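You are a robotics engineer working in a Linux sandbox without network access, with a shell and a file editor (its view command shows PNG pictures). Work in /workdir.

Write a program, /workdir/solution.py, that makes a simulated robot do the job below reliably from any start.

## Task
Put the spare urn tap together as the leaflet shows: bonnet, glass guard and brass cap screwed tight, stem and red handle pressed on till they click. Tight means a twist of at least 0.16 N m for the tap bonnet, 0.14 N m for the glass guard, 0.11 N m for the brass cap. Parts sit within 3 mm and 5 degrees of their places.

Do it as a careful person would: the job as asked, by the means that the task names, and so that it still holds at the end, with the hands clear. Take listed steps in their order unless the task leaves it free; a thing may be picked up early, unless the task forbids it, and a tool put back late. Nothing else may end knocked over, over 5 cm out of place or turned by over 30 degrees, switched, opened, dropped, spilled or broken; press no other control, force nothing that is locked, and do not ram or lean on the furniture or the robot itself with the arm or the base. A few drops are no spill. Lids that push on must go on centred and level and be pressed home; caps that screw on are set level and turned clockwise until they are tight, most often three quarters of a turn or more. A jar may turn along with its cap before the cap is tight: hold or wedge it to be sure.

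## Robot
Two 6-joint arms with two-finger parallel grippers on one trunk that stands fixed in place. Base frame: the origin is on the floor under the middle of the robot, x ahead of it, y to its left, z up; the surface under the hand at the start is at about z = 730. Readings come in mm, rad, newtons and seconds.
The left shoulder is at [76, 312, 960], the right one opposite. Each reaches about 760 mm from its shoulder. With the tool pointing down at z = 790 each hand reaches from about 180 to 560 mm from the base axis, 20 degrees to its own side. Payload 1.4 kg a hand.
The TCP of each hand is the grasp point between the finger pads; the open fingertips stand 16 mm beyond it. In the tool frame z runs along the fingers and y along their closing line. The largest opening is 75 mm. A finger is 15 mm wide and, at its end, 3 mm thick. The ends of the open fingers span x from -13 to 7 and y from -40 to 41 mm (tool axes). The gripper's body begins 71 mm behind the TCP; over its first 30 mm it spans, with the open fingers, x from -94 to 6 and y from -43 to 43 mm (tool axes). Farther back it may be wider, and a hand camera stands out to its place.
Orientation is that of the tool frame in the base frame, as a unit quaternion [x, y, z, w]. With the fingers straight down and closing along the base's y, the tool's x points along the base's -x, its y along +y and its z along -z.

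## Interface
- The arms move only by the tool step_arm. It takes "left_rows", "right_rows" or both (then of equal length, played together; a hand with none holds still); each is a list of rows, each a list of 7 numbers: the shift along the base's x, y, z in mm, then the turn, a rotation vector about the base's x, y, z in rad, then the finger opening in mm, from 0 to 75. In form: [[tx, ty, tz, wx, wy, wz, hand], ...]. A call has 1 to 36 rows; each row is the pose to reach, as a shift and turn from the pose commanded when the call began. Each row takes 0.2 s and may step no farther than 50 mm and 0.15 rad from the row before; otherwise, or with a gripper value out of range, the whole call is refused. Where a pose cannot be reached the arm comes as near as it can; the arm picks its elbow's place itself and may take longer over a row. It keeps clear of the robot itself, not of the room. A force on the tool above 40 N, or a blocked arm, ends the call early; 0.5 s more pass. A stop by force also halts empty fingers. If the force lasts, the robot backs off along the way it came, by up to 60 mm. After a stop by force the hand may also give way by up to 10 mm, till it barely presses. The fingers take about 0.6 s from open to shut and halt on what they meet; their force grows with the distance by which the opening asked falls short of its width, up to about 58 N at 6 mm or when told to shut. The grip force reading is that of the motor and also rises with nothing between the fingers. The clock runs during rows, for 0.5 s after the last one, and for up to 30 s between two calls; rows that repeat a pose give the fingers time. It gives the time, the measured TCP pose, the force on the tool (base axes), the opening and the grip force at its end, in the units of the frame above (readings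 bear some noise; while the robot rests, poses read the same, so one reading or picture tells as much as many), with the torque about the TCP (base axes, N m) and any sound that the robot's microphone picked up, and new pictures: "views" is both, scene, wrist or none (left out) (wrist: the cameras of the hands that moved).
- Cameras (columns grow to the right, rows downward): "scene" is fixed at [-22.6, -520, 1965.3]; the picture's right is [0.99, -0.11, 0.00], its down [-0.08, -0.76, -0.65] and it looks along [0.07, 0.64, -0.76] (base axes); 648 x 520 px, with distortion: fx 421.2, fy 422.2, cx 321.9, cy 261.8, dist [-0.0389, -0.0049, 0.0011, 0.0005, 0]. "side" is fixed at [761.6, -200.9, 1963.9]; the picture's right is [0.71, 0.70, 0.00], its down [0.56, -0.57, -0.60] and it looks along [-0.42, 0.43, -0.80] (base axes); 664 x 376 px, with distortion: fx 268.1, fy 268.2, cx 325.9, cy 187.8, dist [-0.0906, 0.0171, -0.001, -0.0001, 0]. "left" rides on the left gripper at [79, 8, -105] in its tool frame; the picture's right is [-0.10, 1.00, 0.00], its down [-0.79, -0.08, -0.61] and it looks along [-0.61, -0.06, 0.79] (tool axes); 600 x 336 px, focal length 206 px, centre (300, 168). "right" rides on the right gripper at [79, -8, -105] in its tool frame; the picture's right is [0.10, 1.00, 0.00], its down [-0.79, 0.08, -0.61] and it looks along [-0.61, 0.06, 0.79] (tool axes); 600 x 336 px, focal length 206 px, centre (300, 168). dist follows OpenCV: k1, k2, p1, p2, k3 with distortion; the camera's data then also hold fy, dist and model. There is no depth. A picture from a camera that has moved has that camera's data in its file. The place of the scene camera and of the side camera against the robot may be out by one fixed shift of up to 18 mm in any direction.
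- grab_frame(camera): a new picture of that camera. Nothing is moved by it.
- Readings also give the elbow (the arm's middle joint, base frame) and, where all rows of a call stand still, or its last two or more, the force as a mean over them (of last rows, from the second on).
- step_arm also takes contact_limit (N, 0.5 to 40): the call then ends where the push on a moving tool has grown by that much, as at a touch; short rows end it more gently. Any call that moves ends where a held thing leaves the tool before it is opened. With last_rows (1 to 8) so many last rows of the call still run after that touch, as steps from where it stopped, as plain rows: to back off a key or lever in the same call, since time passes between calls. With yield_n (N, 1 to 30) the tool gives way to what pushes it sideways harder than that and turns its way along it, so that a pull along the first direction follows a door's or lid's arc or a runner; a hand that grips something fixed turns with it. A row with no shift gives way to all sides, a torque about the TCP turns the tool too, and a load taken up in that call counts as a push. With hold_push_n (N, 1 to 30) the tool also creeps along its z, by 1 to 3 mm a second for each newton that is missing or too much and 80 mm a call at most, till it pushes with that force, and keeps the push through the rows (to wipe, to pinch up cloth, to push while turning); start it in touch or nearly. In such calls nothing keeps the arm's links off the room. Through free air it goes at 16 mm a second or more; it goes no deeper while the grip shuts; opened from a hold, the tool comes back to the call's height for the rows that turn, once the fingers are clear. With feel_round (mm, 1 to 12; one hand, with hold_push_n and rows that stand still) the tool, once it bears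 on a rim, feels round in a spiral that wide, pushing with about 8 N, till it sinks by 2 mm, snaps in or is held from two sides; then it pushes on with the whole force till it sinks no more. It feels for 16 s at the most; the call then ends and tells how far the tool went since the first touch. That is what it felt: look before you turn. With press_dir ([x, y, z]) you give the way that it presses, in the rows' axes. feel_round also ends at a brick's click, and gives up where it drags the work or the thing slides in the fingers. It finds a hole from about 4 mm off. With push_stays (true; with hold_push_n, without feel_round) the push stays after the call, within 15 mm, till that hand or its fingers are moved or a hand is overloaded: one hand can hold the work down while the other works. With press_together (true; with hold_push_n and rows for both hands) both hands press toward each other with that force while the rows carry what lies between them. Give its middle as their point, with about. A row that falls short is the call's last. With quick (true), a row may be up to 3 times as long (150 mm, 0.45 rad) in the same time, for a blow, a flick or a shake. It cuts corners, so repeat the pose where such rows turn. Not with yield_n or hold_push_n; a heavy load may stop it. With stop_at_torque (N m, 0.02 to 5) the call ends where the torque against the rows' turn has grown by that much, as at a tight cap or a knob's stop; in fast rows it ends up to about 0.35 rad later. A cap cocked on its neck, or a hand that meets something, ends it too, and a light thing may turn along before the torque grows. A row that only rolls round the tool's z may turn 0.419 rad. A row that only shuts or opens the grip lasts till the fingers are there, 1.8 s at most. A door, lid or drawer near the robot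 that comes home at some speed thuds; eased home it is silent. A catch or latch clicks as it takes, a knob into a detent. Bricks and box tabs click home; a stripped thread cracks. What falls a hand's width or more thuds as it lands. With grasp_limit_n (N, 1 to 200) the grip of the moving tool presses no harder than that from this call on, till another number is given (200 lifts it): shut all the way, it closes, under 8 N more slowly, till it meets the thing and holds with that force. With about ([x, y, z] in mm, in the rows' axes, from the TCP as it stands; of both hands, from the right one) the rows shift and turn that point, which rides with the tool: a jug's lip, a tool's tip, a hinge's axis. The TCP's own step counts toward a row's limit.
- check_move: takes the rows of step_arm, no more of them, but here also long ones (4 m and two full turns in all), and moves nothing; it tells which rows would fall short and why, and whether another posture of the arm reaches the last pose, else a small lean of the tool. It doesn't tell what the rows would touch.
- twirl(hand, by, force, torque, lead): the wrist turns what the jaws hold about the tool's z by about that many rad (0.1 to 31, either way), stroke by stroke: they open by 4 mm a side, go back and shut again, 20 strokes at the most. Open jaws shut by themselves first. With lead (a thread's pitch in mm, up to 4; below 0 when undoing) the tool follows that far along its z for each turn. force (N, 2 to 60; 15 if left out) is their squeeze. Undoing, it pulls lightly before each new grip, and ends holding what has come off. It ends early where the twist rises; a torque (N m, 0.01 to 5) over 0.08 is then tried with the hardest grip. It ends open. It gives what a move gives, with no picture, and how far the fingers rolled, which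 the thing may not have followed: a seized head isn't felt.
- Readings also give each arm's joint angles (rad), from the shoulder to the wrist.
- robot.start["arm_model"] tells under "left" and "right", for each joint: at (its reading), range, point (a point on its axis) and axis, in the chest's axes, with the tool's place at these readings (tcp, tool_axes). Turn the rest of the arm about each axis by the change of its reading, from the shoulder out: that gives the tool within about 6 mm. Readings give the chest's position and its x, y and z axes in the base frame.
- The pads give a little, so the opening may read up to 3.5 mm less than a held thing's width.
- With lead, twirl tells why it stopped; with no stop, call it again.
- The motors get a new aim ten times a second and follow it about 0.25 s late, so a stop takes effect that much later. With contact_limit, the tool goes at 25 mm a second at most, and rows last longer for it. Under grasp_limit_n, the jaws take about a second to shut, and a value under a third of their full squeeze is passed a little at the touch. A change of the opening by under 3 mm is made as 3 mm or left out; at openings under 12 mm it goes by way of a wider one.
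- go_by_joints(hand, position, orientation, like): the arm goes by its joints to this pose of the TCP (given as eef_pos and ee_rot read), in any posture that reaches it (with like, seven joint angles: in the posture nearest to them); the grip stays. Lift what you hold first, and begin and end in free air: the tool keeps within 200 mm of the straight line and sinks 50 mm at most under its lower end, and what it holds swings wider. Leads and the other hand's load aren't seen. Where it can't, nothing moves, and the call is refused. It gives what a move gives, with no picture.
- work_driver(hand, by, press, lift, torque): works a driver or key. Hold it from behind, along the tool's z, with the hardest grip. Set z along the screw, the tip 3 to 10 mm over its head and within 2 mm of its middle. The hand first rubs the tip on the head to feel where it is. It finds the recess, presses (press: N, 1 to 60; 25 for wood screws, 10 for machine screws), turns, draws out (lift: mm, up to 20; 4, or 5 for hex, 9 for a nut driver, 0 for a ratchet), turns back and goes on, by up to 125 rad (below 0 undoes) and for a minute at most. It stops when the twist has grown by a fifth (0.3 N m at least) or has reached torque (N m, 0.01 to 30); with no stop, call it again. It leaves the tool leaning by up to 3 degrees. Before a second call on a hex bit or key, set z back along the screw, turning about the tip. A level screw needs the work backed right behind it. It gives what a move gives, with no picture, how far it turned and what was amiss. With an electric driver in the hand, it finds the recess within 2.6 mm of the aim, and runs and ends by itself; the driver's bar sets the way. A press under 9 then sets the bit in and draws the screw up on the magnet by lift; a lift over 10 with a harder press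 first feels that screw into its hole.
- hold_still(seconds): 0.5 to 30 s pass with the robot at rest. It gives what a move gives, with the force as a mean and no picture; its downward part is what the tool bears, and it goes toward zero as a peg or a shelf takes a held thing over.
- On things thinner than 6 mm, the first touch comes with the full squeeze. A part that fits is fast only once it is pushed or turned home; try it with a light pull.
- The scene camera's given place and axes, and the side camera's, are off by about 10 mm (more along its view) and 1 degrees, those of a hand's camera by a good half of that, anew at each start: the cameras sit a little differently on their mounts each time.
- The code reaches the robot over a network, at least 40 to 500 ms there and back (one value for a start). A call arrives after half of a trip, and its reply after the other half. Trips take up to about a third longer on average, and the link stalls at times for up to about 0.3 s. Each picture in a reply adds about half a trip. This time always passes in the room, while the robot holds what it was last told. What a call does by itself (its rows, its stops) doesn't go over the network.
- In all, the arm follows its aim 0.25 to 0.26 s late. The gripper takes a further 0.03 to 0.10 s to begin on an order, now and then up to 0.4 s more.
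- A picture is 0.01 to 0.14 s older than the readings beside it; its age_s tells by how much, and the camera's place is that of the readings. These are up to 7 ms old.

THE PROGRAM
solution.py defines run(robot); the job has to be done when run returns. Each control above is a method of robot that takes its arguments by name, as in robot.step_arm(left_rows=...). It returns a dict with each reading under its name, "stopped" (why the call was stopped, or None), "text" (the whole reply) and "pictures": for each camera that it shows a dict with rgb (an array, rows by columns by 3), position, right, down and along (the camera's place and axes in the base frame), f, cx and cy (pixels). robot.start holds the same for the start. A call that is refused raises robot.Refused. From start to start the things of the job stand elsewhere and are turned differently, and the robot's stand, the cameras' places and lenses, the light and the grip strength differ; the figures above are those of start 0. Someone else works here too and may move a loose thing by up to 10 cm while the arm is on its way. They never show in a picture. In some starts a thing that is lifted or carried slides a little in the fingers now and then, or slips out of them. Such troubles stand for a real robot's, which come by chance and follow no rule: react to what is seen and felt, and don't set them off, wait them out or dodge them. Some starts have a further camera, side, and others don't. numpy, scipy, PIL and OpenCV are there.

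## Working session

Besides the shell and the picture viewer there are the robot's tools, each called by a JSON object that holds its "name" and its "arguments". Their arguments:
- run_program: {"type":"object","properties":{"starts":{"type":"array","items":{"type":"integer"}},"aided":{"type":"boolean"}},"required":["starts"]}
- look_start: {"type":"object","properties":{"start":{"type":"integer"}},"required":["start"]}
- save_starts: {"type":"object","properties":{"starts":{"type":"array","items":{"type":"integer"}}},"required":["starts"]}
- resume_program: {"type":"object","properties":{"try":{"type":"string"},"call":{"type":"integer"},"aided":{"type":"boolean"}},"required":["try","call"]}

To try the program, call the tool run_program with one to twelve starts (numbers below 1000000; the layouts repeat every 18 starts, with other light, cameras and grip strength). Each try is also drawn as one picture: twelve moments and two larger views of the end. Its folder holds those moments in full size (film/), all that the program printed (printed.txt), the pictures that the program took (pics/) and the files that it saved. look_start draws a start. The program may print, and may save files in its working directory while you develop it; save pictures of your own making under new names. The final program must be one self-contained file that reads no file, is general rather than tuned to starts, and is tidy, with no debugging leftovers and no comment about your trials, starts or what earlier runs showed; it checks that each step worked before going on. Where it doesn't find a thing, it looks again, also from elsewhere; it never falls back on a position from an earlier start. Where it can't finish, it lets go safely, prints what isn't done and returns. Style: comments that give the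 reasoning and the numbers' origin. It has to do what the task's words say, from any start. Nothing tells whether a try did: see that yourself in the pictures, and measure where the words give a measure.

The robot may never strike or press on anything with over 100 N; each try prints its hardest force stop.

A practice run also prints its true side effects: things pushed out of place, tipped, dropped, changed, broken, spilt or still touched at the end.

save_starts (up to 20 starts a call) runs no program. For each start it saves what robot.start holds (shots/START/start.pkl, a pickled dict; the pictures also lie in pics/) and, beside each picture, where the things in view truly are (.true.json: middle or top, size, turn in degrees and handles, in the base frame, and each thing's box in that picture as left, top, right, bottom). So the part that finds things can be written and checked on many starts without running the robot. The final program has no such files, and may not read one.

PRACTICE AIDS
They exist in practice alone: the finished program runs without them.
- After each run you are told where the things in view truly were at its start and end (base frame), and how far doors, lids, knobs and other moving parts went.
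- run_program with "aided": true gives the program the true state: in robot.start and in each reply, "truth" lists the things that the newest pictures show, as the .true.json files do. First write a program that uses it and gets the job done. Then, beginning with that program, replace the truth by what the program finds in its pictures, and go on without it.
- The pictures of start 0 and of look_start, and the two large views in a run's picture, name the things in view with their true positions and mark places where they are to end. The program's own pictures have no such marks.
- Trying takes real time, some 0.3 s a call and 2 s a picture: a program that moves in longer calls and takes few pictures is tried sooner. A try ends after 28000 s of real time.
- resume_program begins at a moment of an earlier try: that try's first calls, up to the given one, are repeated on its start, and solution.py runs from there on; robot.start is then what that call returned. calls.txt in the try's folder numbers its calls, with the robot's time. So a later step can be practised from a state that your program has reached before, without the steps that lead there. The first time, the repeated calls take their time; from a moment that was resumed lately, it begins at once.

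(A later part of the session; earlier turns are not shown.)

{"name": "run_program", "arguments": {"starts": [10800,10801,10802,10803,10804,10805]}}

```text
start 10800: the program ran to its end; ended at 2058 s after 1205 calls; force stops 0; side effects: none; picture: runs/045_start10800/film.png
truly, at the start (base frame, mm): tap service stand middle [517.0, 15.0, 776.0], turned 4.0 degrees; silicone seat middle [557.0, 214.0, 752.0], turned 139.0 degrees; tap spring middle [608.0, 313.0, 746.0], turned 50.0 degrees; rubber bush middle [430.0, -136.0, 745.0], turned 41.0 degrees; sight glass tube middle [473.0, -240.0, 783.0], turned -90.0 degrees; tap stem middle [427.0, 319.0, 745.0], turned 25.0 degrees; tap bonnet middle [407.0, 168.0, 754.0], turned 125.0 degrees; red tap handle middle [570.0, 156.0, 741.0], turned -134.0 degrees; glass guard middle [557.0, -122.0, 750.0], turned -45.0 degrees; brass cap middle [516.0, -221.0, 746.0], turned 33.0 degrees; first tap parts board middle [518.0, 250.0, 740.0], turned -90.0 degrees; second tap parts board middle [518.0, -200.0, 744.0], turned -90.0 degrees
truly, at the end (base frame, mm): tap service stand middle [517.0, 14.0, 776.0], turned 4.0 degrees; sight glass tube middle [515.0, 30.0, 862.0], turned -65.0 degrees; tap bonnet middle [519.0, -23.0, 828.0], turned 86.0 degrees; red tap handle middle [519.0, -24.0, 877.0], turned -175.0 degrees; glass guard middle [515.0, 30.0, 860.0], turned -29.0 degrees; brass cap middle [515.0, 30.0, 906.0], turned 68.0 degrees; first tap parts board middle [518.0, 248.0, 740.0], turned -89.0 degrees; second tap parts board middle [519.0, -200.0, 744.0], turned -90.0 degrees
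The seat is fitted.
The stem is fitted.
The spring is fitted.
The bonnet is fitted.
The handle is fitted.
The bush is fitted.
The tube is fitted.
The guard is fitted.
The cap is fitted.

start 10801: the program ran to its end; ended at 2281 s after 1268 calls; force stops 0; side effects: none; picture: runs/045_start10801/film.png
truly, at the start (base frame, mm): tap service stand middle [549.0, 43.0, 776.0], turned 113.0 degrees; silicone seat middle [588.0, 267.0, 752.0], turned 163.0 degrees; tap spring middle [477.0, 262.0, 746.0], turned 90.0 degrees; rubber bush middle [527.0, -218.0, 745.0], turned -21.0 degrees; sight glass tube middle [473.0, -240.0, 783.0], turned -90.0 degrees; tap stem middle [517.0, 362.0, 737.0], turned -117.0 degrees; tap bonnet middle [524.0, 176.0, 758.0], turned -34.0 degrees; red tap handle middle [548.0, 324.0, 745.0], turned 126.0 degrees; glass guard middle [508.0, -108.0, 749.0], turned 34.0 degrees; brass cap middle [422.0, -157.0, 746.0], turned 53.0 degrees; second tap parts board middle [518.0, -200.0, 744.0], turned -90.0 degrees
truly, at the end (base frame, mm): tap service stand middle [549.0, 43.0, 776.0], turned 113.0 degrees; sight glass tube middle [535.0, 36.0, 862.0], turned -61.0 degrees; tap bonnet middle [584.0, 58.0, 828.0], turned -43.0 degrees; red tap handle middle [584.0, 58.0, 877.0], turned 113.0 degrees; glass guard middle [534.0, 37.0, 860.0], turned -142.0 degrees; brass cap middle [534.0, 37.0, 906.0], turned 74.0 degrees; first tap parts board middle [526.0, 254.0, 740.0], turned -92.0 degrees; second tap parts board middle [518.0, -200.0, 744.0], turned -90.0 degrees
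Setback: the seat is not where it was.
The seat is fitted.
The stem is fitted.
The spring is fitted.
The bonnet is fitted.
The handle is fitted.
The bush is fitted.
The tube is fitted.
The guard is fitted.
The cap is fitted.

start 10802: the program ran to its end; ended at 1904 s after 1239 calls; force stops 0; side effects: none; picture: runs/045_start10802/film.png
truly, at the start (base frame, mm): tap service stand middle [511.0, -40.0, 776.0], turned -180.0 degrees; silicone seat middle [648.0, 185.0, 740.0], turned -92.0 degrees; tap spring middle [439.0, 235.0, 746.0], turned -30.0 degrees; rubber bush middle [586.0, -255.0, 745.0], turned 91.0 degrees; sight glass tube middle [473.0, -290.0, 783.0], turned -90.0 degrees; tap stem middle [623.0, 232.0, 741.0], turned -56.0 degrees; tap bonnet middle [545.0, 146.0, 758.0], turned 8.0 degrees; red tap handle middle [411.0, 126.0, 743.0], turned -122.0 degrees; glass guard middle [512.0, -340.0, 748.0], turned -77.0 degrees; brass cap middle [620.0, -181.0, 744.0], turned 165.0 degrees; first tap parts board middle [518.0, 200.0, 740.0], turned -90.0 degrees
truly, at the end (base frame, mm): tap service stand middle [511.0, -40.0, 776.0], turned -180.0 degrees; sight glass tube middle [511.0, -56.0, 862.0], turned -53.0 degrees; tap bonnet middle [511.0, -2.0, 828.0], turned -23.0 degrees; red tap handle middle [511.0, -2.0, 877.0], turned -180.0 degrees; glass guard middle [511.0, -56.0, 860.0], turned 139.0 degrees; brass cap middle [511.0, -56.0, 906.0], turned -178.0 degrees; second tap parts board middle [518.0, -250.0, 744.0], turned -90.0 degrees; first tap parts board middle [522.0, 200.0, 740.0], turned -89.0 degrees
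The seat is fitted.
The stem is fitted.
The spring is fitted.
The bonnet is fitted.
The handle is fitted.
The bush is fitted.
The tube is fitted.
The guard is fitted.
The cap is fitted.

start 10803: the program ran to its end; ended at 1795 s after 1215 calls; force stops 0; side effects: none; picture: runs/045_start10803/film.png
truly, at the start (base frame, mm): tap service stand middle [511.0, 105.0, 776.0], turned 24.0 degrees; silicone seat middle [559.0, 245.0, 752.0], turned -73.0 degrees; tap spring middle [581.0, 342.0, 746.0], turned 141.0 degrees; rubber bush middle [523.0, -130.0, 745.0], turned -70.0 degrees; sight glass tube middle [523.0, -190.0, 783.0], turned -90.0 degrees; tap stem middle [532.0, 347.0, 745.0], turned -157.0 degrees; tap bonnet middle [661.0, 279.0, 758.0], turned 31.0 degrees; red tap handle middle [481.0, 352.0, 745.0], turned 123.0 degrees; glass guard middle [666.0, -88.0, 750.0], turned 154.0 degrees; brass cap middle [616.0, -196.0, 746.0], turned -145.0 degrees; first tap parts board middle [568.0, 300.0, 740.0], turned -90.0 degrees
truly, at the end (base frame, mm): tap service stand middle [511.0, 105.0, 776.0], turned 24.0 degrees; silicone seat middle [526.0, 70.0, 810.0], turned -121.0 degrees; rubber bush middle [504.0, 119.0, 821.0], turned -65.0 degrees; sight glass tube middle [503.0, 119.0, 862.0], turned -59.0 degrees; tap bonnet middle [526.0, 70.0, 828.0], turned 3.0 degrees; red tap handle middle [526.0, 70.0, 877.0], turned 24.0 degrees; glass guard middle [504.0, 119.0, 860.0], turned 175.0 degrees; brass cap middle [504.0, 119.0, 906.0], turned -108.0 degrees; first tap parts board middle [569.0, 302.0, 740.0], turned -90.0 degrees; second tap parts board middle [568.0, -150.0, 744.0], turned -90.0 degrees
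The seat is fitted.
The stem is fitted.
The spring is fitted.
The bonnet is fitted.
The handle is fitted.
Setback: the fingers missed the bush.
The bush is fitted.
The tube is fitted.
The guard is fitted.
The cap is fitted.

start 10804: the program ran to its end; ended at 2265 s after 1253 calls; force stops 0; side effects: none; picture: runs/045_start10804/film.png
truly, at the start (base frame, mm): tap service stand middle [564.0, -69.0, 776.0], turned 175.0 degrees; silicone seat middle [404.0, 227.0, 741.0], turned 95.0 degrees; rubber bush middle [578.0, -299.0, 745.0], turned 34.0 degrees; sight glass tube middle [469.0, -341.0, 783.0], turned -90.0 degrees; tap stem middle [472.0, 291.0, 737.0], turned -41.0 degrees; tap bonnet middle [449.0, 168.0, 758.0], turned 69.0 degrees; red tap handle middle [522.0, 105.0, 745.0], turned 34.0 degrees; glass guard middle [608.0, -354.0, 750.0], turned -165.0 degrees; brass cap middle [448.0, -235.0, 746.0], turned -60.0 degrees; second tap parts board middle [514.0, -301.0, 744.0], turned -90.0 degrees; first tap parts board middle [527.0, 150.0, 740.0], turned -90.0 degrees
truly, at the end (base frame, mm): tap service stand middle [564.0, -69.0, 776.0], turned 175.0 degrees; silicone seat middle [567.0, -32.0, 810.0], turned -140.0 degrees; sight glass tube middle [563.0, -85.0, 862.0], turned -54.0 degrees; tap stem middle [567.0, -32.0, 835.0], turned 130.0 degrees; tap bonnet middle [568.0, -31.0, 828.0], turned 44.0 degrees; red tap handle middle [567.0, -32.0, 877.0], turned 174.0 degrees; glass guard middle [563.0, -85.0, 860.0], turned -169.0 degrees; brass cap middle [563.0, -85.0, 906.0], turned -1.0 degrees; second tap parts board middle [515.0, -301.0, 744.0], turned -90.0 degrees; first tap parts board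 middle [529.0, 151.0, 740.0], turned -90.0 degrees
The seat is fitted.
The stem is fitted.
The spring is fitted.
The bonnet is fitted.
The handle is fitted.
The bush is fitted.
The tube is fitted.
The guard is fitted.
The cap is fitted.

start 10805: the program ran to its end; ended at 1945 s after 1133 calls; force stops 0; side effects: none; picture: runs/045_start10805/film.png
truly, at the start (base frame, mm): tap service stand middle [514.0, 127.0, 776.0], turned 130.0 degrees; silicone seat middle [510.0, 397.0, 752.0], turned -143.0 degrees; tap spring middle [470.0, 439.0, 738.0], turned 168.0 degrees; rubber bush middle [542.0, -144.0, 745.0], turned 34.0 degrees; sight glass tube middle [478.0, -137.0, 783.0], turned -89.0 degrees; tap stem middle [491.0, 269.0, 745.0], turned 25.0 degrees; tap bonnet middle [411.0, 389.0, 755.0], turned -126.0 degrees; red tap handle middle [571.0, 348.0, 745.0], turned -91.0 degrees; glass guard middle [438.0, -127.0, 750.0], turned -32.0 degrees; brass cap middle [454.0, -52.0, 746.0], turned -99.0 degrees; first tap parts board middle [521.0, 337.0, 740.0], turned -91.0 degrees; second tap parts board middle [522.0, -96.0, 744.0], turned -89.0 degrees
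truly, at the end (base frame, mm): tap service stand middle [514.0, 127.0, 776.0], turned 130.0 degrees; sight glass tube middle [502.0, 117.0, 862.0], turned -59.0 degrees; tap bonnet middle [543.0, 152.0, 828.0], turned 120.0 degrees; red tap handle middle [543.0, 152.0, 877.0], turned 130.0 degrees; glass guard middle [502.0, 117.0, 860.0], turned 137.0 degrees; brass cap middle [502.0, 117.0, 906.0], turned -68.0 degrees; first tap parts board middle [521.0, 336.0, 740.0], turned -91.0 degrees; second tap parts board middle [525.0, -96.0, 744.0], turned -89.0 degrees
The seat is fitted.
Setback: the hand met something on its way to the stem.
The stem is fitted.
The spring is fitted.
The bonnet is fitted.
The handle is fitted.
The bush is fitted.
The tube is fitted.
The guard is fitted.
The cap is fitted.
```

```bash
cd /workdir; cmp solution.py final_v5.py && echo "solution = v5"; ls runs | tail -7; cat runs/045_start10805/printed.txt; grep -c . runs/045_start10805/calls.txt
```

```text
solution = v5
044_start9014
045_start10800
045_start10801
045_start10802
045_start10803
045_start10804
045_start10805
The seat is fitted.
Setback: the hand met something on its way to the stem.
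The stem is fitted.
The spring is fitted.
The bonnet is fitted.
The handle is fitted.
The bush is fitted.
The tube is fitted.
The guard is fitted.
The cap is fitted.
1133
```

View /workdir/runs/045_start10805/film.png

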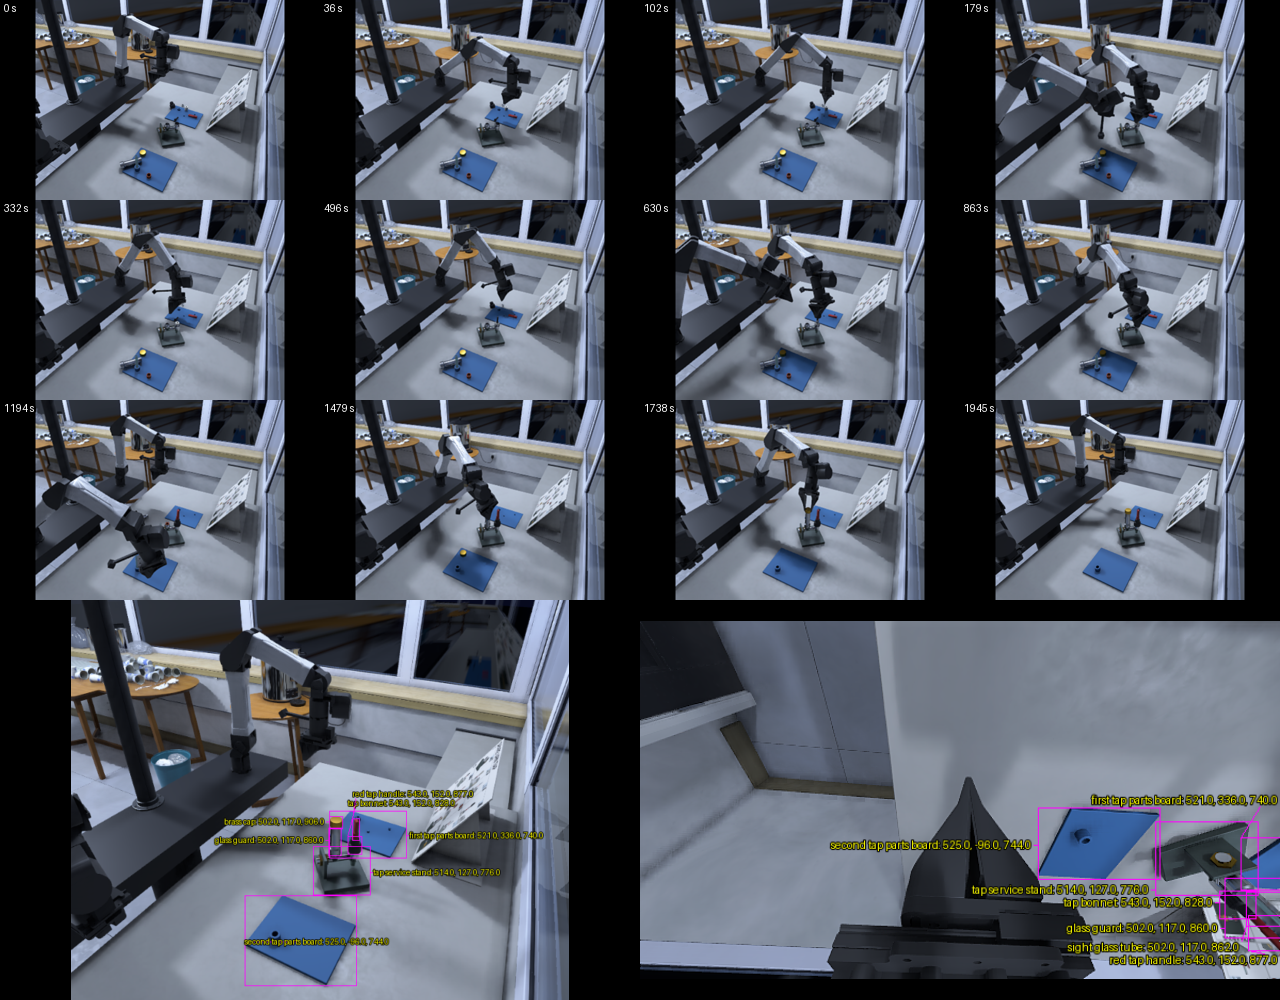

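{"name": "run_program", "arguments": {"starts": [10806,10807,10808,10809,10810,10811]}}

```text
start 10806: the program ran to its end; ended at 2323 s after 1339 calls; force stops 0; side effects: none; picture: runs/046_start10806/film.png
truly, at the start (base frame, mm): tap service stand middle [532.0, -25.0, 776.0], turned -97.0 degrees; silicone seat middle [532.0, 202.0, 752.0], turned -59.0 degrees; tap spring middle [537.0, 254.0, 746.0], turned -88.0 degrees; rubber bush middle [553.0, -258.0, 745.0], turned -14.0 degrees; sight glass tube middle [523.0, -290.0, 783.0], turned -90.0 degrees; tap stem middle [604.0, 274.0, 745.0], turned 21.0 degrees; tap bonnet middle [632.0, 209.0, 758.0], turned 90.0 degrees; red tap handle middle [576.0, 168.0, 745.0], turned -29.0 degrees; glass guard middle [554.0, -205.0, 752.0], turned -54.0 degrees; brass cap middle [476.0, -313.0, 746.0], turned -73.0 degrees; second tap parts board middle [568.0, -250.0, 744.0], turned -90.0 degrees
truly, at the end (base frame, mm): tap service stand middle [532.0, -25.0, 776.0], turned -97.0 degrees; silicone seat middle [495.0, -21.0, 810.0], turned -59.0 degrees; sight glass tube middle [547.0, -28.0, 862.0], turned -37.0 degrees; tap stem middle [495.0, -21.0, 835.0], turned -127.0 degrees; tap bonnet middle [494.0, -21.0, 828.0], turned 64.0 degrees; red tap handle middle [495.0, -21.0, 877.0], turned 83.0 degrees; glass guard middle [548.0, -27.0, 860.0], turned 151.0 degrees; brass cap middle [548.0, -27.0, 906.0], turned -60.0 degrees; second tap parts board middle [571.0, -250.0, 744.0], turned -89.0 degrees; first tap parts board middle [572.0, 205.0, 740.0], turned -89.0 degrees
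The seat is fitted.
Setback: the fingers missed the stem.
The stem is fitted.
The spring is fitted.
The bonnet is fitted.
The handle is fitted.
The bush is fitted.
The tube is fitted.
Setback: the guard slipped out of the hand.
The guard is fitted.
The cap is fitted.

start 10807: the program ran to its end; ended at 1901 s after 1182 calls; force stops 0; side effects: none; picture: runs/046_start10807/film.png
truly, at the start (base frame, mm): tap service stand middle [553.0, 37.0, 776.0], turned 54.0 degrees; silicone seat middle [561.0, 148.0, 741.0], turned 177.0 degrees; tap spring middle [509.0, 292.0, 746.0], turned -76.0 degrees; rubber bush middle [463.0, -194.0, 745.0], turned 134.0 degrees; sight glass tube middle [473.0, -240.0, 783.0], turned -90.0 degrees; tap stem middle [555.0, 293.0, 745.0], turned 150.0 degrees; tap bonnet middle [403.0, 190.0, 754.0], turned -145.0 degrees; red tap handle middle [487.0, 336.0, 743.0], turned -169.0 degrees; glass guard middle [535.0, -145.0, 750.0], turned -153.0 degrees; brass cap middle [593.0, -184.0, 746.0], turned -77.0 degrees; second tap parts board middle [518.0, -200.0, 744.0], turned -90.0 degrees
truly, at the end (base frame, mm): tap service stand middle [553.0, 37.0, 776.0], turned 54.0 degrees; sight glass tube middle [540.0, 46.0, 862.0], turned -68.0 degrees; tap bonnet middle [584.0, 14.0, 828.0], turned 168.0 degrees; red tap handle middle [583.0, 14.0, 877.0], turned 54.0 degrees; glass guard middle [540.0, 46.0, 860.0], turned -159.0 degrees; brass cap middle [540.0, 46.0, 906.0], turned -41.0 degrees; first tap parts board middle [521.0, 250.0, 740.0], turned -90.0 degrees; second tap parts board middle [518.0, -200.0, 744.0], turned -90.0 degrees
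The seat is fitted.
The stem is fitted.
The spring is fitted.
The bonnet is fitted.
The handle is fitted.
The bush is fitted.
The tube is fitted.
The guard is fitted.
The cap is fitted.

start 10808: the program ran to its end; ended at 2261 s after 1330 calls; force stops 0; side effects: none; picture: runs/046_start10808/film.png
truly, at the start (base frame, mm): tap service stand middle [516.0, 39.0, 776.0], turned -2.0 degrees; silicone seat middle [491.0, 360.0, 741.0], turned -179.0 degrees; tap spring middle [427.0, 298.0, 746.0], turned 77.0 degrees; rubber bush middle [473.0, -137.0, 745.0], turned 77.0 degrees; sight glass tube middle [473.0, -240.0, 783.0], turned -90.0 degrees; tap stem middle [411.0, 328.0, 737.0], turned -45.0 degrees; tap bonnet middle [577.0, 327.0, 758.0], turned 84.0 degrees; red tap handle middle [481.0, 256.0, 745.0], turned 38.0 degrees; glass guard middle [607.0, -267.0, 751.0], turned -42.0 degrees; brass cap middle [561.0, -191.0, 746.0], turned -78.0 degrees; second tap parts board middle [518.0, -200.0, 744.0], turned -90.0 degrees; first tap parts board middle [518.0, 250.0, 740.0], turned -90.0 degrees
truly, at the end (base frame, mm): tap service stand middle [516.0, 39.0, 776.0], turned -2.0 degrees; silicone seat middle [515.0, 1.0, 810.0], turned 96.0 degrees; sight glass tube middle [516.0, 55.0, 862.0], turned -72.0 degrees; tap bonnet middle [514.0, 1.0, 828.0], turned 35.0 degrees; red tap handle middle [515.0, 1.0, 877.0], turned 177.0 degrees; glass guard middle [517.0, 55.0, 860.0], turned 116.0 degrees; brass cap middle [517.0, 55.0, 906.0], turned -40.0 degrees; first tap parts board middle [519.0, 250.0, 740.0], turned -90.0 degrees; second tap parts board middle [518.0, -200.0, 744.0], turned -90.0 degrees
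Setback: the fingers missed the seat.
The seat is fitted.
The stem is fitted.
The spring is fitted.
The bonnet is fitted.
The handle is fitted.
The bush is fitted.
The tube is fitted.
The guard is fitted.
Setback: the cap slipped out of the hand.
The cap is fitted.

start 10809: the program ran to its end; ended at 1853 s after 1251 calls; force stops 0; side effects: none; picture: runs/046_start10809/film.png
truly, at the start (base frame, mm): tap service stand middle [609.0, 86.0, 776.0], turned 167.0 degrees; silicone seat middle [482.0, 300.0, 752.0], turned -112.0 degrees; tap spring middle [564.0, 359.0, 746.0], turned 28.0 degrees; rubber bush middle [546.0, -107.0, 745.0], turned 22.0 degrees; sight glass tube middle [523.0, -190.0, 783.0], turned -90.0 degrees; tap stem middle [626.0, 389.0, 745.0], turned 149.0 degrees; tap bonnet middle [565.0, 313.0, 758.0], turned -57.0 degrees; red tap handle middle [520.0, 263.0, 745.0], turned -45.0 degrees; glass guard middle [481.0, -134.0, 750.0], turned 76.0 degrees; brass cap middle [549.0, -60.0, 743.0], turned 112.0 degrees; first tap parts board middle [571.0, 319.0, 740.0], turned -80.0 degrees
truly, at the end (base frame, mm): tap service stand middle [610.0, 82.0, 776.0], turned 165.0 degrees; silicone seat middle [620.0, 119.0, 810.0], turned -133.0 degrees; sight glass tube middle [607.0, 66.0, 862.0], turned -68.0 degrees; tap bonnet middle [620.0, 119.0, 828.0], turned -81.0 degrees; red tap handle middle [620.0, 119.0, 877.0], turned 166.0 degrees; glass guard middle [606.0, 67.0, 860.0], turned 138.0 degrees; brass cap middle [606.0, 67.0, 906.0], turned 83.0 degrees; first tap parts board middle [574.0, 321.0, 740.0], turned -80.0 degrees; second tap parts board middle [568.0, -149.0, 744.0], turned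 -90.0 degrees
The seat is fitted.
The stem is fitted.
The spring is fitted.
The bonnet is fitted.
The handle is fitted.
The bush is fitted.
The tube is fitted.
The guard is fitted.
The cap is fitted.

start 10810: the program ran to its end; ended at 2245 s after 1191 calls; force stops 0; side effects: none; picture: runs/046_start10810/film.png
truly, at the start (base frame, mm): tap service stand middle [537.0, 27.0, 776.0], turned 32.0 degrees; silicone seat middle [500.0, 183.0, 752.0], turned -45.0 degrees; tap spring middle [574.0, 300.0, 746.0], turned 26.0 degrees; rubber bush middle [543.0, -289.0, 741.0], turned 6.0 degrees; sight glass tube middle [529.0, -240.0, 783.0], turned -90.0 degrees; tap stem middle [672.0, 289.0, 743.0], turned -15.0 degrees; tap bonnet middle [635.0, 246.0, 758.0], turned -180.0 degrees; red tap handle middle [549.0, 187.0, 745.0], turned 30.0 degrees; glass guard middle [533.0, -172.0, 752.0], turned -27.0 degrees; brass cap middle [487.0, -271.0, 746.0], turned 154.0 degrees; second tap parts board middle [574.0, -200.0, 744.0], turned -90.0 degrees
truly, at the end (base frame, mm): tap service stand middle [537.0, 27.0, 776.0], turned 32.0 degrees; silicone seat middle [558.0, -5.0, 810.0], turned -65.0 degrees; rubber bush middle [528.0, 40.0, 821.0], turned 36.0 degrees; sight glass tube middle [528.0, 40.0, 862.0], turned -65.0 degrees; tap bonnet middle [558.0, -5.0, 828.0], turned 161.0 degrees; red tap handle middle [558.0, -5.0, 877.0], turned 33.0 degrees; glass guard middle [529.0, 40.0, 860.0], turned 131.0 degrees; brass cap middle [529.0, 40.0, 906.0], turned 176.0 degrees; first tap parts board middle [570.0, 251.0, 740.0], turned -90.0 degrees; second tap parts board middle [574.0, -200.0, 744.0], turned -90.0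 degrees
The seat is fitted.
The stem is fitted.
The spring is fitted.
The bonnet is fitted.
The handle is fitted.
The bush is fitted.
The tube is fitted.
The guard is fitted.
The cap is fitted.

start 10811: the program ran to its end; ended at 2193 s after 1402 calls; force stops 0; side effects: none; picture: runs/046_start10811/film.png
truly, at the start (base frame, mm): tap service stand middle [566.0, -42.0, 776.0], turned -32.0 degrees; silicone seat middle [591.0, 271.0, 752.0], turned -75.0 degrees; tap spring middle [493.0, 259.0, 746.0], turned -91.0 degrees; rubber bush middle [543.0, -316.0, 745.0], turned -84.0 degrees; sight glass tube middle [476.0, -297.0, 783.0], turned -85.0 degrees; tap stem middle [544.0, 237.0, 745.0], turned -67.0 degrees; tap bonnet middle [515.0, 127.0, 758.0], turned -104.0 degrees; red tap handle middle [585.0, 222.0, 745.0], turned 128.0 degrees; glass guard middle [610.0, -272.0, 752.0], turned 79.0 degrees; brass cap middle [544.0, -232.0, 746.0], turned -121.0 degrees; second tap parts board middle [517.0, -253.0, 744.0], turned -85.0 degrees; first tap parts board middle [512.0, 201.0, 740.0], turned -87.0 degrees
truly, at the end (base frame, mm): tap service stand middle [565.0, -42.0, 776.0], turned -33.0 degrees; silicone seat middle [545.0, -73.0, 810.0], turned -120.0 degrees; rubber bush middle [573.0, -28.0, 821.0], turned -170.0 degrees; sight glass tube middle [573.0, -28.0, 862.0], turned -91.0 degrees; tap bonnet middle [544.0, -74.0, 828.0], turned -126.0 degrees; red tap handle middle [545.0, -73.0, 877.0], turned 148.0 degrees; glass guard middle [574.0, -28.0, 860.0], turned 136.0 degrees; brass cap middle [574.0, -28.0, 906.0], turned -92.0 degrees; second tap parts board middle [518.0, -253.0, 744.0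], turned -85.0 degrees; first tap parts board middle [512.0, 200.0, 740.0], turned -87.0 degrees
The seat is fitted.
The stem is fitted.
The spring is fitted.
The bonnet is fitted.
The handle is fitted.
The bush is fitted.
The tube is fitted.
The guard is fitted.
The cap is fitted.
```

```bash
cd /workdir; cmp solution.py final_v5.py && echo same; sed -n '200,203p' runs/046_start10806/calls.txt | cut -c1-200; ls runs/046_start10806/film
```

```text
same
200 410.7 s step_arm
201 411.6 s step_arm
202 411.8 s grab_frame
203 412.3 s grab_frame
00_0s.png
01_38s.png
02_103s.png
03_187s.png
04_326s.png
05_536s.png
06_821s.png
07_1137s.png
08_1493s.png
09_1764s.png
10_2061s.png
11_2323s.png
```

View /workdir/runs/046_start10806/film.png

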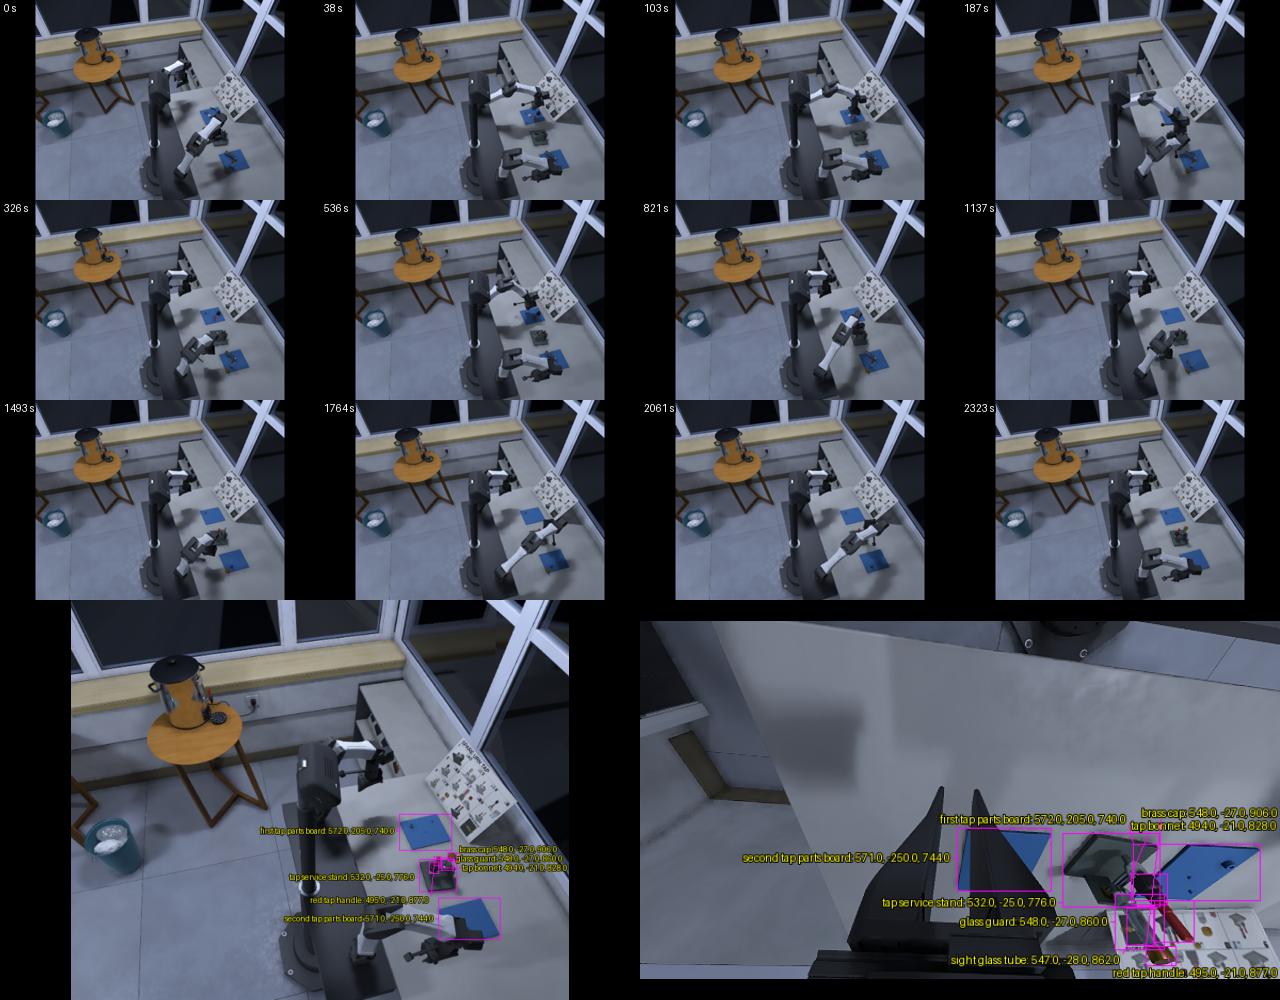

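{"name": "run_program", "arguments": {"starts": [10812,10813,10814,10815,10816,10817]}}

```text
start 10812: the program ran to its end; ended at 2304 s after 1282 calls; force stops 0; side effects: none; picture: runs/047_start10812/film.png
truly, at the start (base frame, mm): tap service stand middle [512.0, 83.0, 776.0], turned -109.0 degrees; silicone seat middle [662.0, 372.0, 752.0], turned -83.0 degrees; tap spring middle [508.0, 248.0, 746.0], turned 2.0 degrees; rubber bush middle [588.0, -219.0, 745.0], turned 80.0 degrees; sight glass tube middle [523.0, -190.0, 783.0], turned -90.0 degrees; tap stem middle [576.0, 196.0, 737.0], turned 130.0 degrees; tap bonnet middle [549.0, 321.0, 758.0], turned 64.0 degrees; red tap handle middle [499.0, 214.0, 743.0], turned 37.0 degrees; glass guard middle [661.0, -140.0, 750.0], turned 120.0 degrees; brass cap middle [604.0, -171.0, 746.0], turned 167.0 degrees
truly, at the end (base frame, mm): tap service stand middle [512.0, 83.0, 776.0], turned -109.0 degrees; silicone seat middle [476.0, 96.0, 810.0], turned -169.0 degrees; rubber bush middle [526.0, 78.0, 821.0], turned 146.0 degrees; sight glass tube middle [526.0, 78.0, 862.0], turned -62.0 degrees; tap bonnet middle [476.0, 95.0, 828.0], turned 42.0 degrees; red tap handle middle [476.0, 96.0, 877.0], turned 70.0 degrees; glass guard middle [527.0, 77.0, 860.0], turned 142.0 degrees; brass cap middle [527.0, 77.0, 906.0], turned -162.0 degrees; first tap parts board middle [568.0, 300.0, 740.0], turned -90.0 degrees; second tap parts board middle [569.0, -150.0, 744.0], turned -90.0 degrees
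Setback: the seat is not where it was.
The seat is fitted.
The stem is fitted.
The spring is fitted.
The bonnet is fitted.
The handle is fitted.
The bush is fitted.
The tube is fitted.
The guard is fitted.
The cap is fitted.

start 10813: the program ran to its end; ended at 1837 s after 1158 calls; force stops 0; side effects: none; picture: runs/047_start10813/film.png
truly, at the start (base frame, mm): tap service stand middle [479.0, 35.0, 776.0], turned -157.0 degrees; silicone seat middle [512.0, 179.0, 752.0], turned 92.0 degrees; tap spring middle [476.0, 340.0, 738.0], turned 171.0 degrees; rubber bush middle [518.0, -292.0, 740.0], turned -180.0 degrees; sight glass tube middle [473.0, -240.0, 783.0], turned -90.0 degrees; tap stem middle [486.0, 281.0, 745.0], turned -98.0 degrees; tap bonnet middle [629.0, 242.0, 755.0], turned -139.0 degrees; red tap handle middle [550.0, 246.0, 745.0], turned -49.0 degrees; glass guard middle [599.0, -396.0, 744.0], turned -78.0 degrees; brass cap middle [579.0, -160.0, 746.0], turned 83.0 degrees; second tap parts board middle [518.0, -200.0, 744.0], turned -90.0 degrees
truly, at the end (base frame, mm): tap service stand middle [477.0, 31.0, 776.0], turned -160.0 degrees; silicone seat middle [465.0, 67.0, 810.0], turned 76.0 degrees; sight glass tube middle [483.0, 16.0, 862.0], turned -70.0 degrees; tap bonnet middle [465.0, 67.0, 828.0], turned 175.0 degrees; red tap handle middle [465.0, 67.0, 877.0], turned 20.0 degrees; glass guard middle [483.0, 16.0, 860.0], turned -45.0 degrees; brass cap middle [483.0, 16.0, 906.0], turned 99.0 degrees; first tap parts board middle [518.0, 250.0, 740.0], turned -90.0 degrees; second tap parts board middle [518.0, -199.0, 744.0], turned -90.0 degrees
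The seat is fitted.
The stem is fitted.
The spring is fitted.
The bonnet is fitted.
The handle is fitted.
The bush is fitted.
The tube is fitted.
The guard is fitted.
The cap is fitted.

start 10814: the program ran to its end; ended at 1931 s after 1180 calls; force stops 0; side effects: none; picture: runs/047_start10814/film.png
truly, at the start (base frame, mm): tap service stand middle [535.0, -2.0, 776.0], turned -146.0 degrees; silicone seat middle [464.0, 353.0, 740.0], turned -3.0 degrees; rubber bush middle [526.0, -210.0, 745.0], turned 88.0 degrees; sight glass tube middle [473.0, -240.0, 783.0], turned -90.0 degrees; tap stem middle [528.0, 312.0, 745.0], turned 64.0 degrees; tap bonnet middle [631.0, 309.0, 755.0], turned -102.0 degrees; red tap handle middle [525.0, 207.0, 745.0], turned -87.0 degrees; glass guard middle [520.0, -269.0, 750.0], turned -162.0 degrees; brass cap middle [410.0, -135.0, 744.0], turned 101.0 degrees; first tap parts board middle [518.0, 250.0, 740.0], turned -90.0 degrees; second tap parts board middle [518.0, -200.0, 744.0], turned -90.0 degrees
truly, at the end (base frame, mm): tap service stand middle [535.0, -2.0, 776.0], turned -146.0 degrees; sight glass tube middle [543.0, -15.0, 862.0], turned -73.0 degrees; tap bonnet middle [514.0, 29.0, 828.0], turned -136.0 degrees; red tap handle middle [513.0, 29.0, 877.0], turned 34.0 degrees; glass guard middle [544.0, -15.0, 860.0], turned -133.0 degrees; brass cap middle [544.0, -15.0, 906.0], turned 133.0 degrees; first tap parts board middle [518.0, 248.0, 740.0], turned -90.0 degrees; second tap parts board middle [518.0, -200.0, 744.0], turned -90.0 degrees
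The seat is fitted.
The stem is fitted.
The spring is fitted.
The bonnet is fitted.
The handle is fitted.
The bush is fitted.
The tube is fitted.
The guard is fitted.
The cap is fitted.

start 10815: the program ran to its end; ended at 2116 s after 1153 calls; force stops 0; side effects: none; picture: runs/047_start10815/film.png
truly, at the start (base frame, mm): tap service stand middle [541.0, -78.0, 776.0], turned -125.0 degrees; silicone seat middle [398.0, 196.0, 741.0], turned 90.0 degrees; tap spring middle [481.0, 190.0, 746.0], turned -62.0 degrees; rubber bush middle [576.0, -278.0, 745.0], turned 107.0 degrees; sight glass tube middle [473.0, -340.0, 783.0], turned -90.0 degrees; tap stem middle [483.0, 267.0, 737.0], turned -128.0 degrees; tap bonnet middle [624.0, 234.0, 754.0], turned -31.0 degrees; red tap handle middle [527.0, 226.0, 744.0], turned 122.0 degrees; glass guard middle [515.0, -367.0, 752.0], turned 10.0 degrees; brass cap middle [514.0, -226.0, 746.0], turned -90.0 degrees; second tap parts board middle [518.0, -300.0, 744.0], turned -90.0 degrees; first tap parts board middle [518.0, 150.0, 740.0], turned -90.0 degrees
truly, at the end (base frame, mm): tap service stand middle [541.0, -78.0, 776.0], turned -125.0 degrees; silicone seat middle [510.0, -57.0, 810.0], turned -89.0 degrees; rubber bush middle [553.0, -87.0, 821.0], turned -177.0 degrees; sight glass tube middle [553.0, -88.0, 862.0], turned -54.0 degrees; tap bonnet middle [509.0, -56.0, 828.0], turned -77.0 degrees; red tap handle middle [510.0, -57.0, 877.0], turned 55.0 degrees; glass guard middle [554.0, -87.0, 860.0], turned -81.0 degrees; brass cap middle [554.0, -87.0, 906.0], turned -105.0 degrees; second tap parts board middle [518.0, -299.0, 744.0], turned -90.0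 degrees; first tap parts board middle [520.0, 146.0, 740.0], turned -89.0 degrees
The seat is fitted.
The stem is fitted.
The spring is fitted.
The bonnet is fitted.
The handle is fitted.
The bush is fitted.
The tube is fitted.
The guard is fitted.
The cap is fitted.

start 10816: the program ran to its end; ended at 2387 s after 1388 calls; force stops 0; side effects: none; picture: runs/047_start10816/film.png
truly, at the start (base frame, mm): tap service stand middle [514.0, 47.0, 776.0], turned -119.0 degrees; silicone seat middle [520.0, 179.0, 752.0], turned 172.0 degrees; tap spring middle [548.0, 263.0, 746.0], turned -58.0 degrees; rubber bush middle [487.0, -175.0, 745.0], turned 92.0 degrees; sight glass tube middle [473.0, -240.0, 783.0], turned -90.0 degrees; tap stem middle [436.0, 208.0, 745.0], turned -81.0 degrees; tap bonnet middle [603.0, 213.0, 758.0], turned 12.0 degrees; red tap handle middle [530.0, 299.0, 745.0], turned 127.0 degrees; glass guard middle [607.0, -195.0, 751.0], turned -94.0 degrees; brass cap middle [422.0, -280.0, 743.0], turned 34.0 degrees; first tap parts board middle [518.0, 250.0, 740.0], turned -90.0 degrees; second tap parts board middle [518.0, -200.0, 744.0], turned -90.0 degrees; tap leaflet middle [774.0, 348.0, 863.0], turned -94.0 degrees
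truly, at the end (base frame, mm): tap service stand middle [515.0, 47.0, 776.0], turned -119.0 degrees; silicone seat middle [482.0, 65.0, 810.0], turned 156.0 degrees; sight glass tube middle [528.0, 39.0, 862.0], turned -68.0 degrees; tap stem middle [482.0, 65.0, 835.0], turned 114.0 degrees; tap bonnet middle [481.0, 65.0, 828.0], turned -7.0 degrees; red tap handle middle [482.0, 65.0, 877.0], turned 61.0 degrees; glass guard middle [529.0, 39.0, 860.0], turned -77.0 degrees; brass cap middle [529.0, 39.0, 906.0], turned 149.0 degrees; first tap parts board middle [518.0, 251.0, 740.0], turned -90.0 degrees; second tap parts board middle [518.0, -200.0, 744.0], turned -90.0 degrees
The seat is fitted.
The stem is fitted.
The spring is fitted.
The bonnet is fitted.
The handle is fitted.
The bush is fitted.
The tube is fitted.
The guard is fitted.
The cap is fitted.

start 10817: the program ran to its end; ended at 2183 s after 1333 calls; force stops 0; side effects: none; picture: runs/047_start10817/film.png
truly, at the start (base frame, mm): tap service stand middle [540.0, -18.0, 776.0], turned -179.0 degrees; silicone seat middle [566.0, 146.0, 752.0], turned -139.0 degrees; tap spring middle [543.0, 238.0, 746.0], turned -96.0 degrees; rubber bush middle [503.0, -241.0, 745.0], turned 28.0 degrees; sight glass tube middle [523.0, -290.0, 783.0], turned -90.0 degrees; tap stem middle [641.0, 175.0, 745.0], turned -64.0 degrees; tap bonnet middle [476.0, 188.0, 758.0], turned -44.0 degrees; red tap handle middle [584.0, 285.0, 743.0], turned 118.0 degrees; glass guard middle [617.0, -413.0, 744.0], turned 112.0 degrees; brass cap middle [534.0, -176.0, 746.0], turned 79.0 degrees
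truly, at the end (base frame, mm): tap service stand middle [540.0, -18.0, 776.0], turned -179.0 degrees; silicone seat middle [539.0, 20.0, 810.0], turned -141.0 degrees; sight glass tube middle [541.0, -34.0, 862.0], turned -58.0 degrees; tap bonnet middle [539.0, 20.0, 828.0], turned -68.0 degrees; red tap handle middle [539.0, 20.0, 877.0], turned -179.0 degrees; glass guard middle [540.0, -34.0, 860.0], turned 176.0 degrees; brass cap middle [540.0, -34.0, 906.0], turned 109.0 degrees; second tap parts board middle [569.0, -249.0, 744.0], turned -90.0 degrees; first tap parts board middle [569.0, 200.0, 740.0], turned -90.0 degrees
The seat is fitted.
The stem is fitted.
The spring is fitted.
The bonnet is fitted.
Setback: the handle slipped out of the hand.
The handle is fitted.
The bush is fitted.
The tube is fitted.
The guard is fitted.
The cap is fitted.
```

```bash
cd /workdir; cmp solution.py final_v5.py && cmp solution.py runs/047_start10817/solution.py && echo "same as last run"; grep -nE "open\(|pickle|imwrite|truth|TODO|debug|start [0-9]|trial" solution.py; grep -n "print(" solution.py; wc -l solution.py; cat runs/04[567]_*/printed.txt | grep -v fitted | sort | uniq -c
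```

```text
same as last run
2315:            print(f"Setback: {trouble}.")
2465:            print(f"Setback: {trouble}.")
2481:            print(f"Setback: {trouble}.")
2503:            print(f"While clearing away: {trouble}.")
2517:            print(f"The {left.pop(0).name} is fitted.")
2522:        print(f"Giving up: {trouble}. Not done: {undone or 'squaring the handle'}.")
2523 solution.py
      1 Setback: the cap slipped out of the hand.
      1 Setback: the fingers missed the bush.
      1 Setback: the fingers missed the seat.
      1 Setback: the fingers missed the stem.
      1 Setback: the guard slipped out of the hand.
      1 Setback: the hand met something on its way to the stem.
      1 Setback: the handle slipped out of the hand.
      2 Setback: the seat is not where it was.
```

View /workdir/runs/047_start10817/film.png

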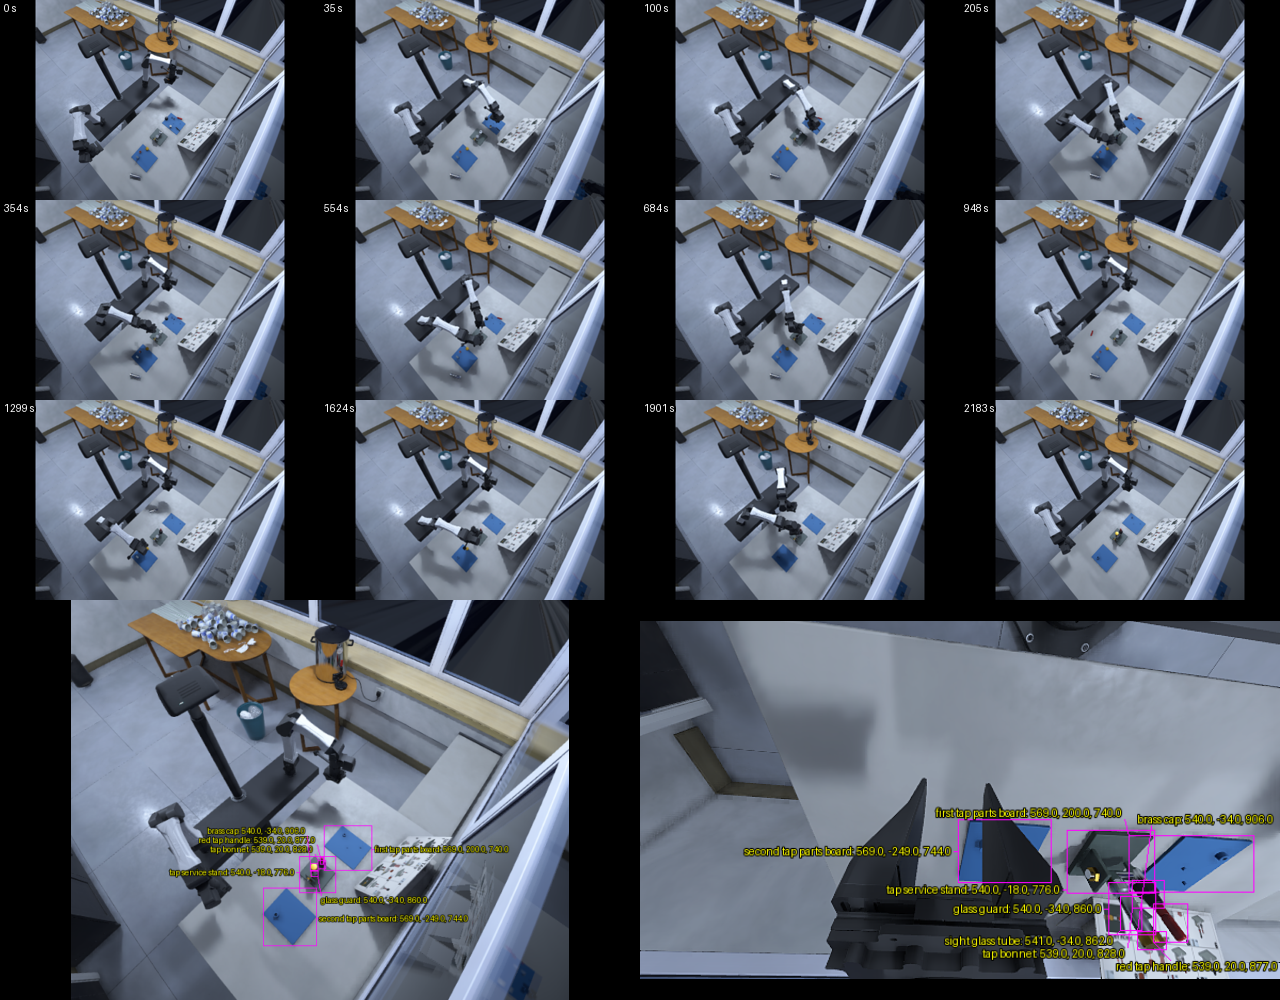

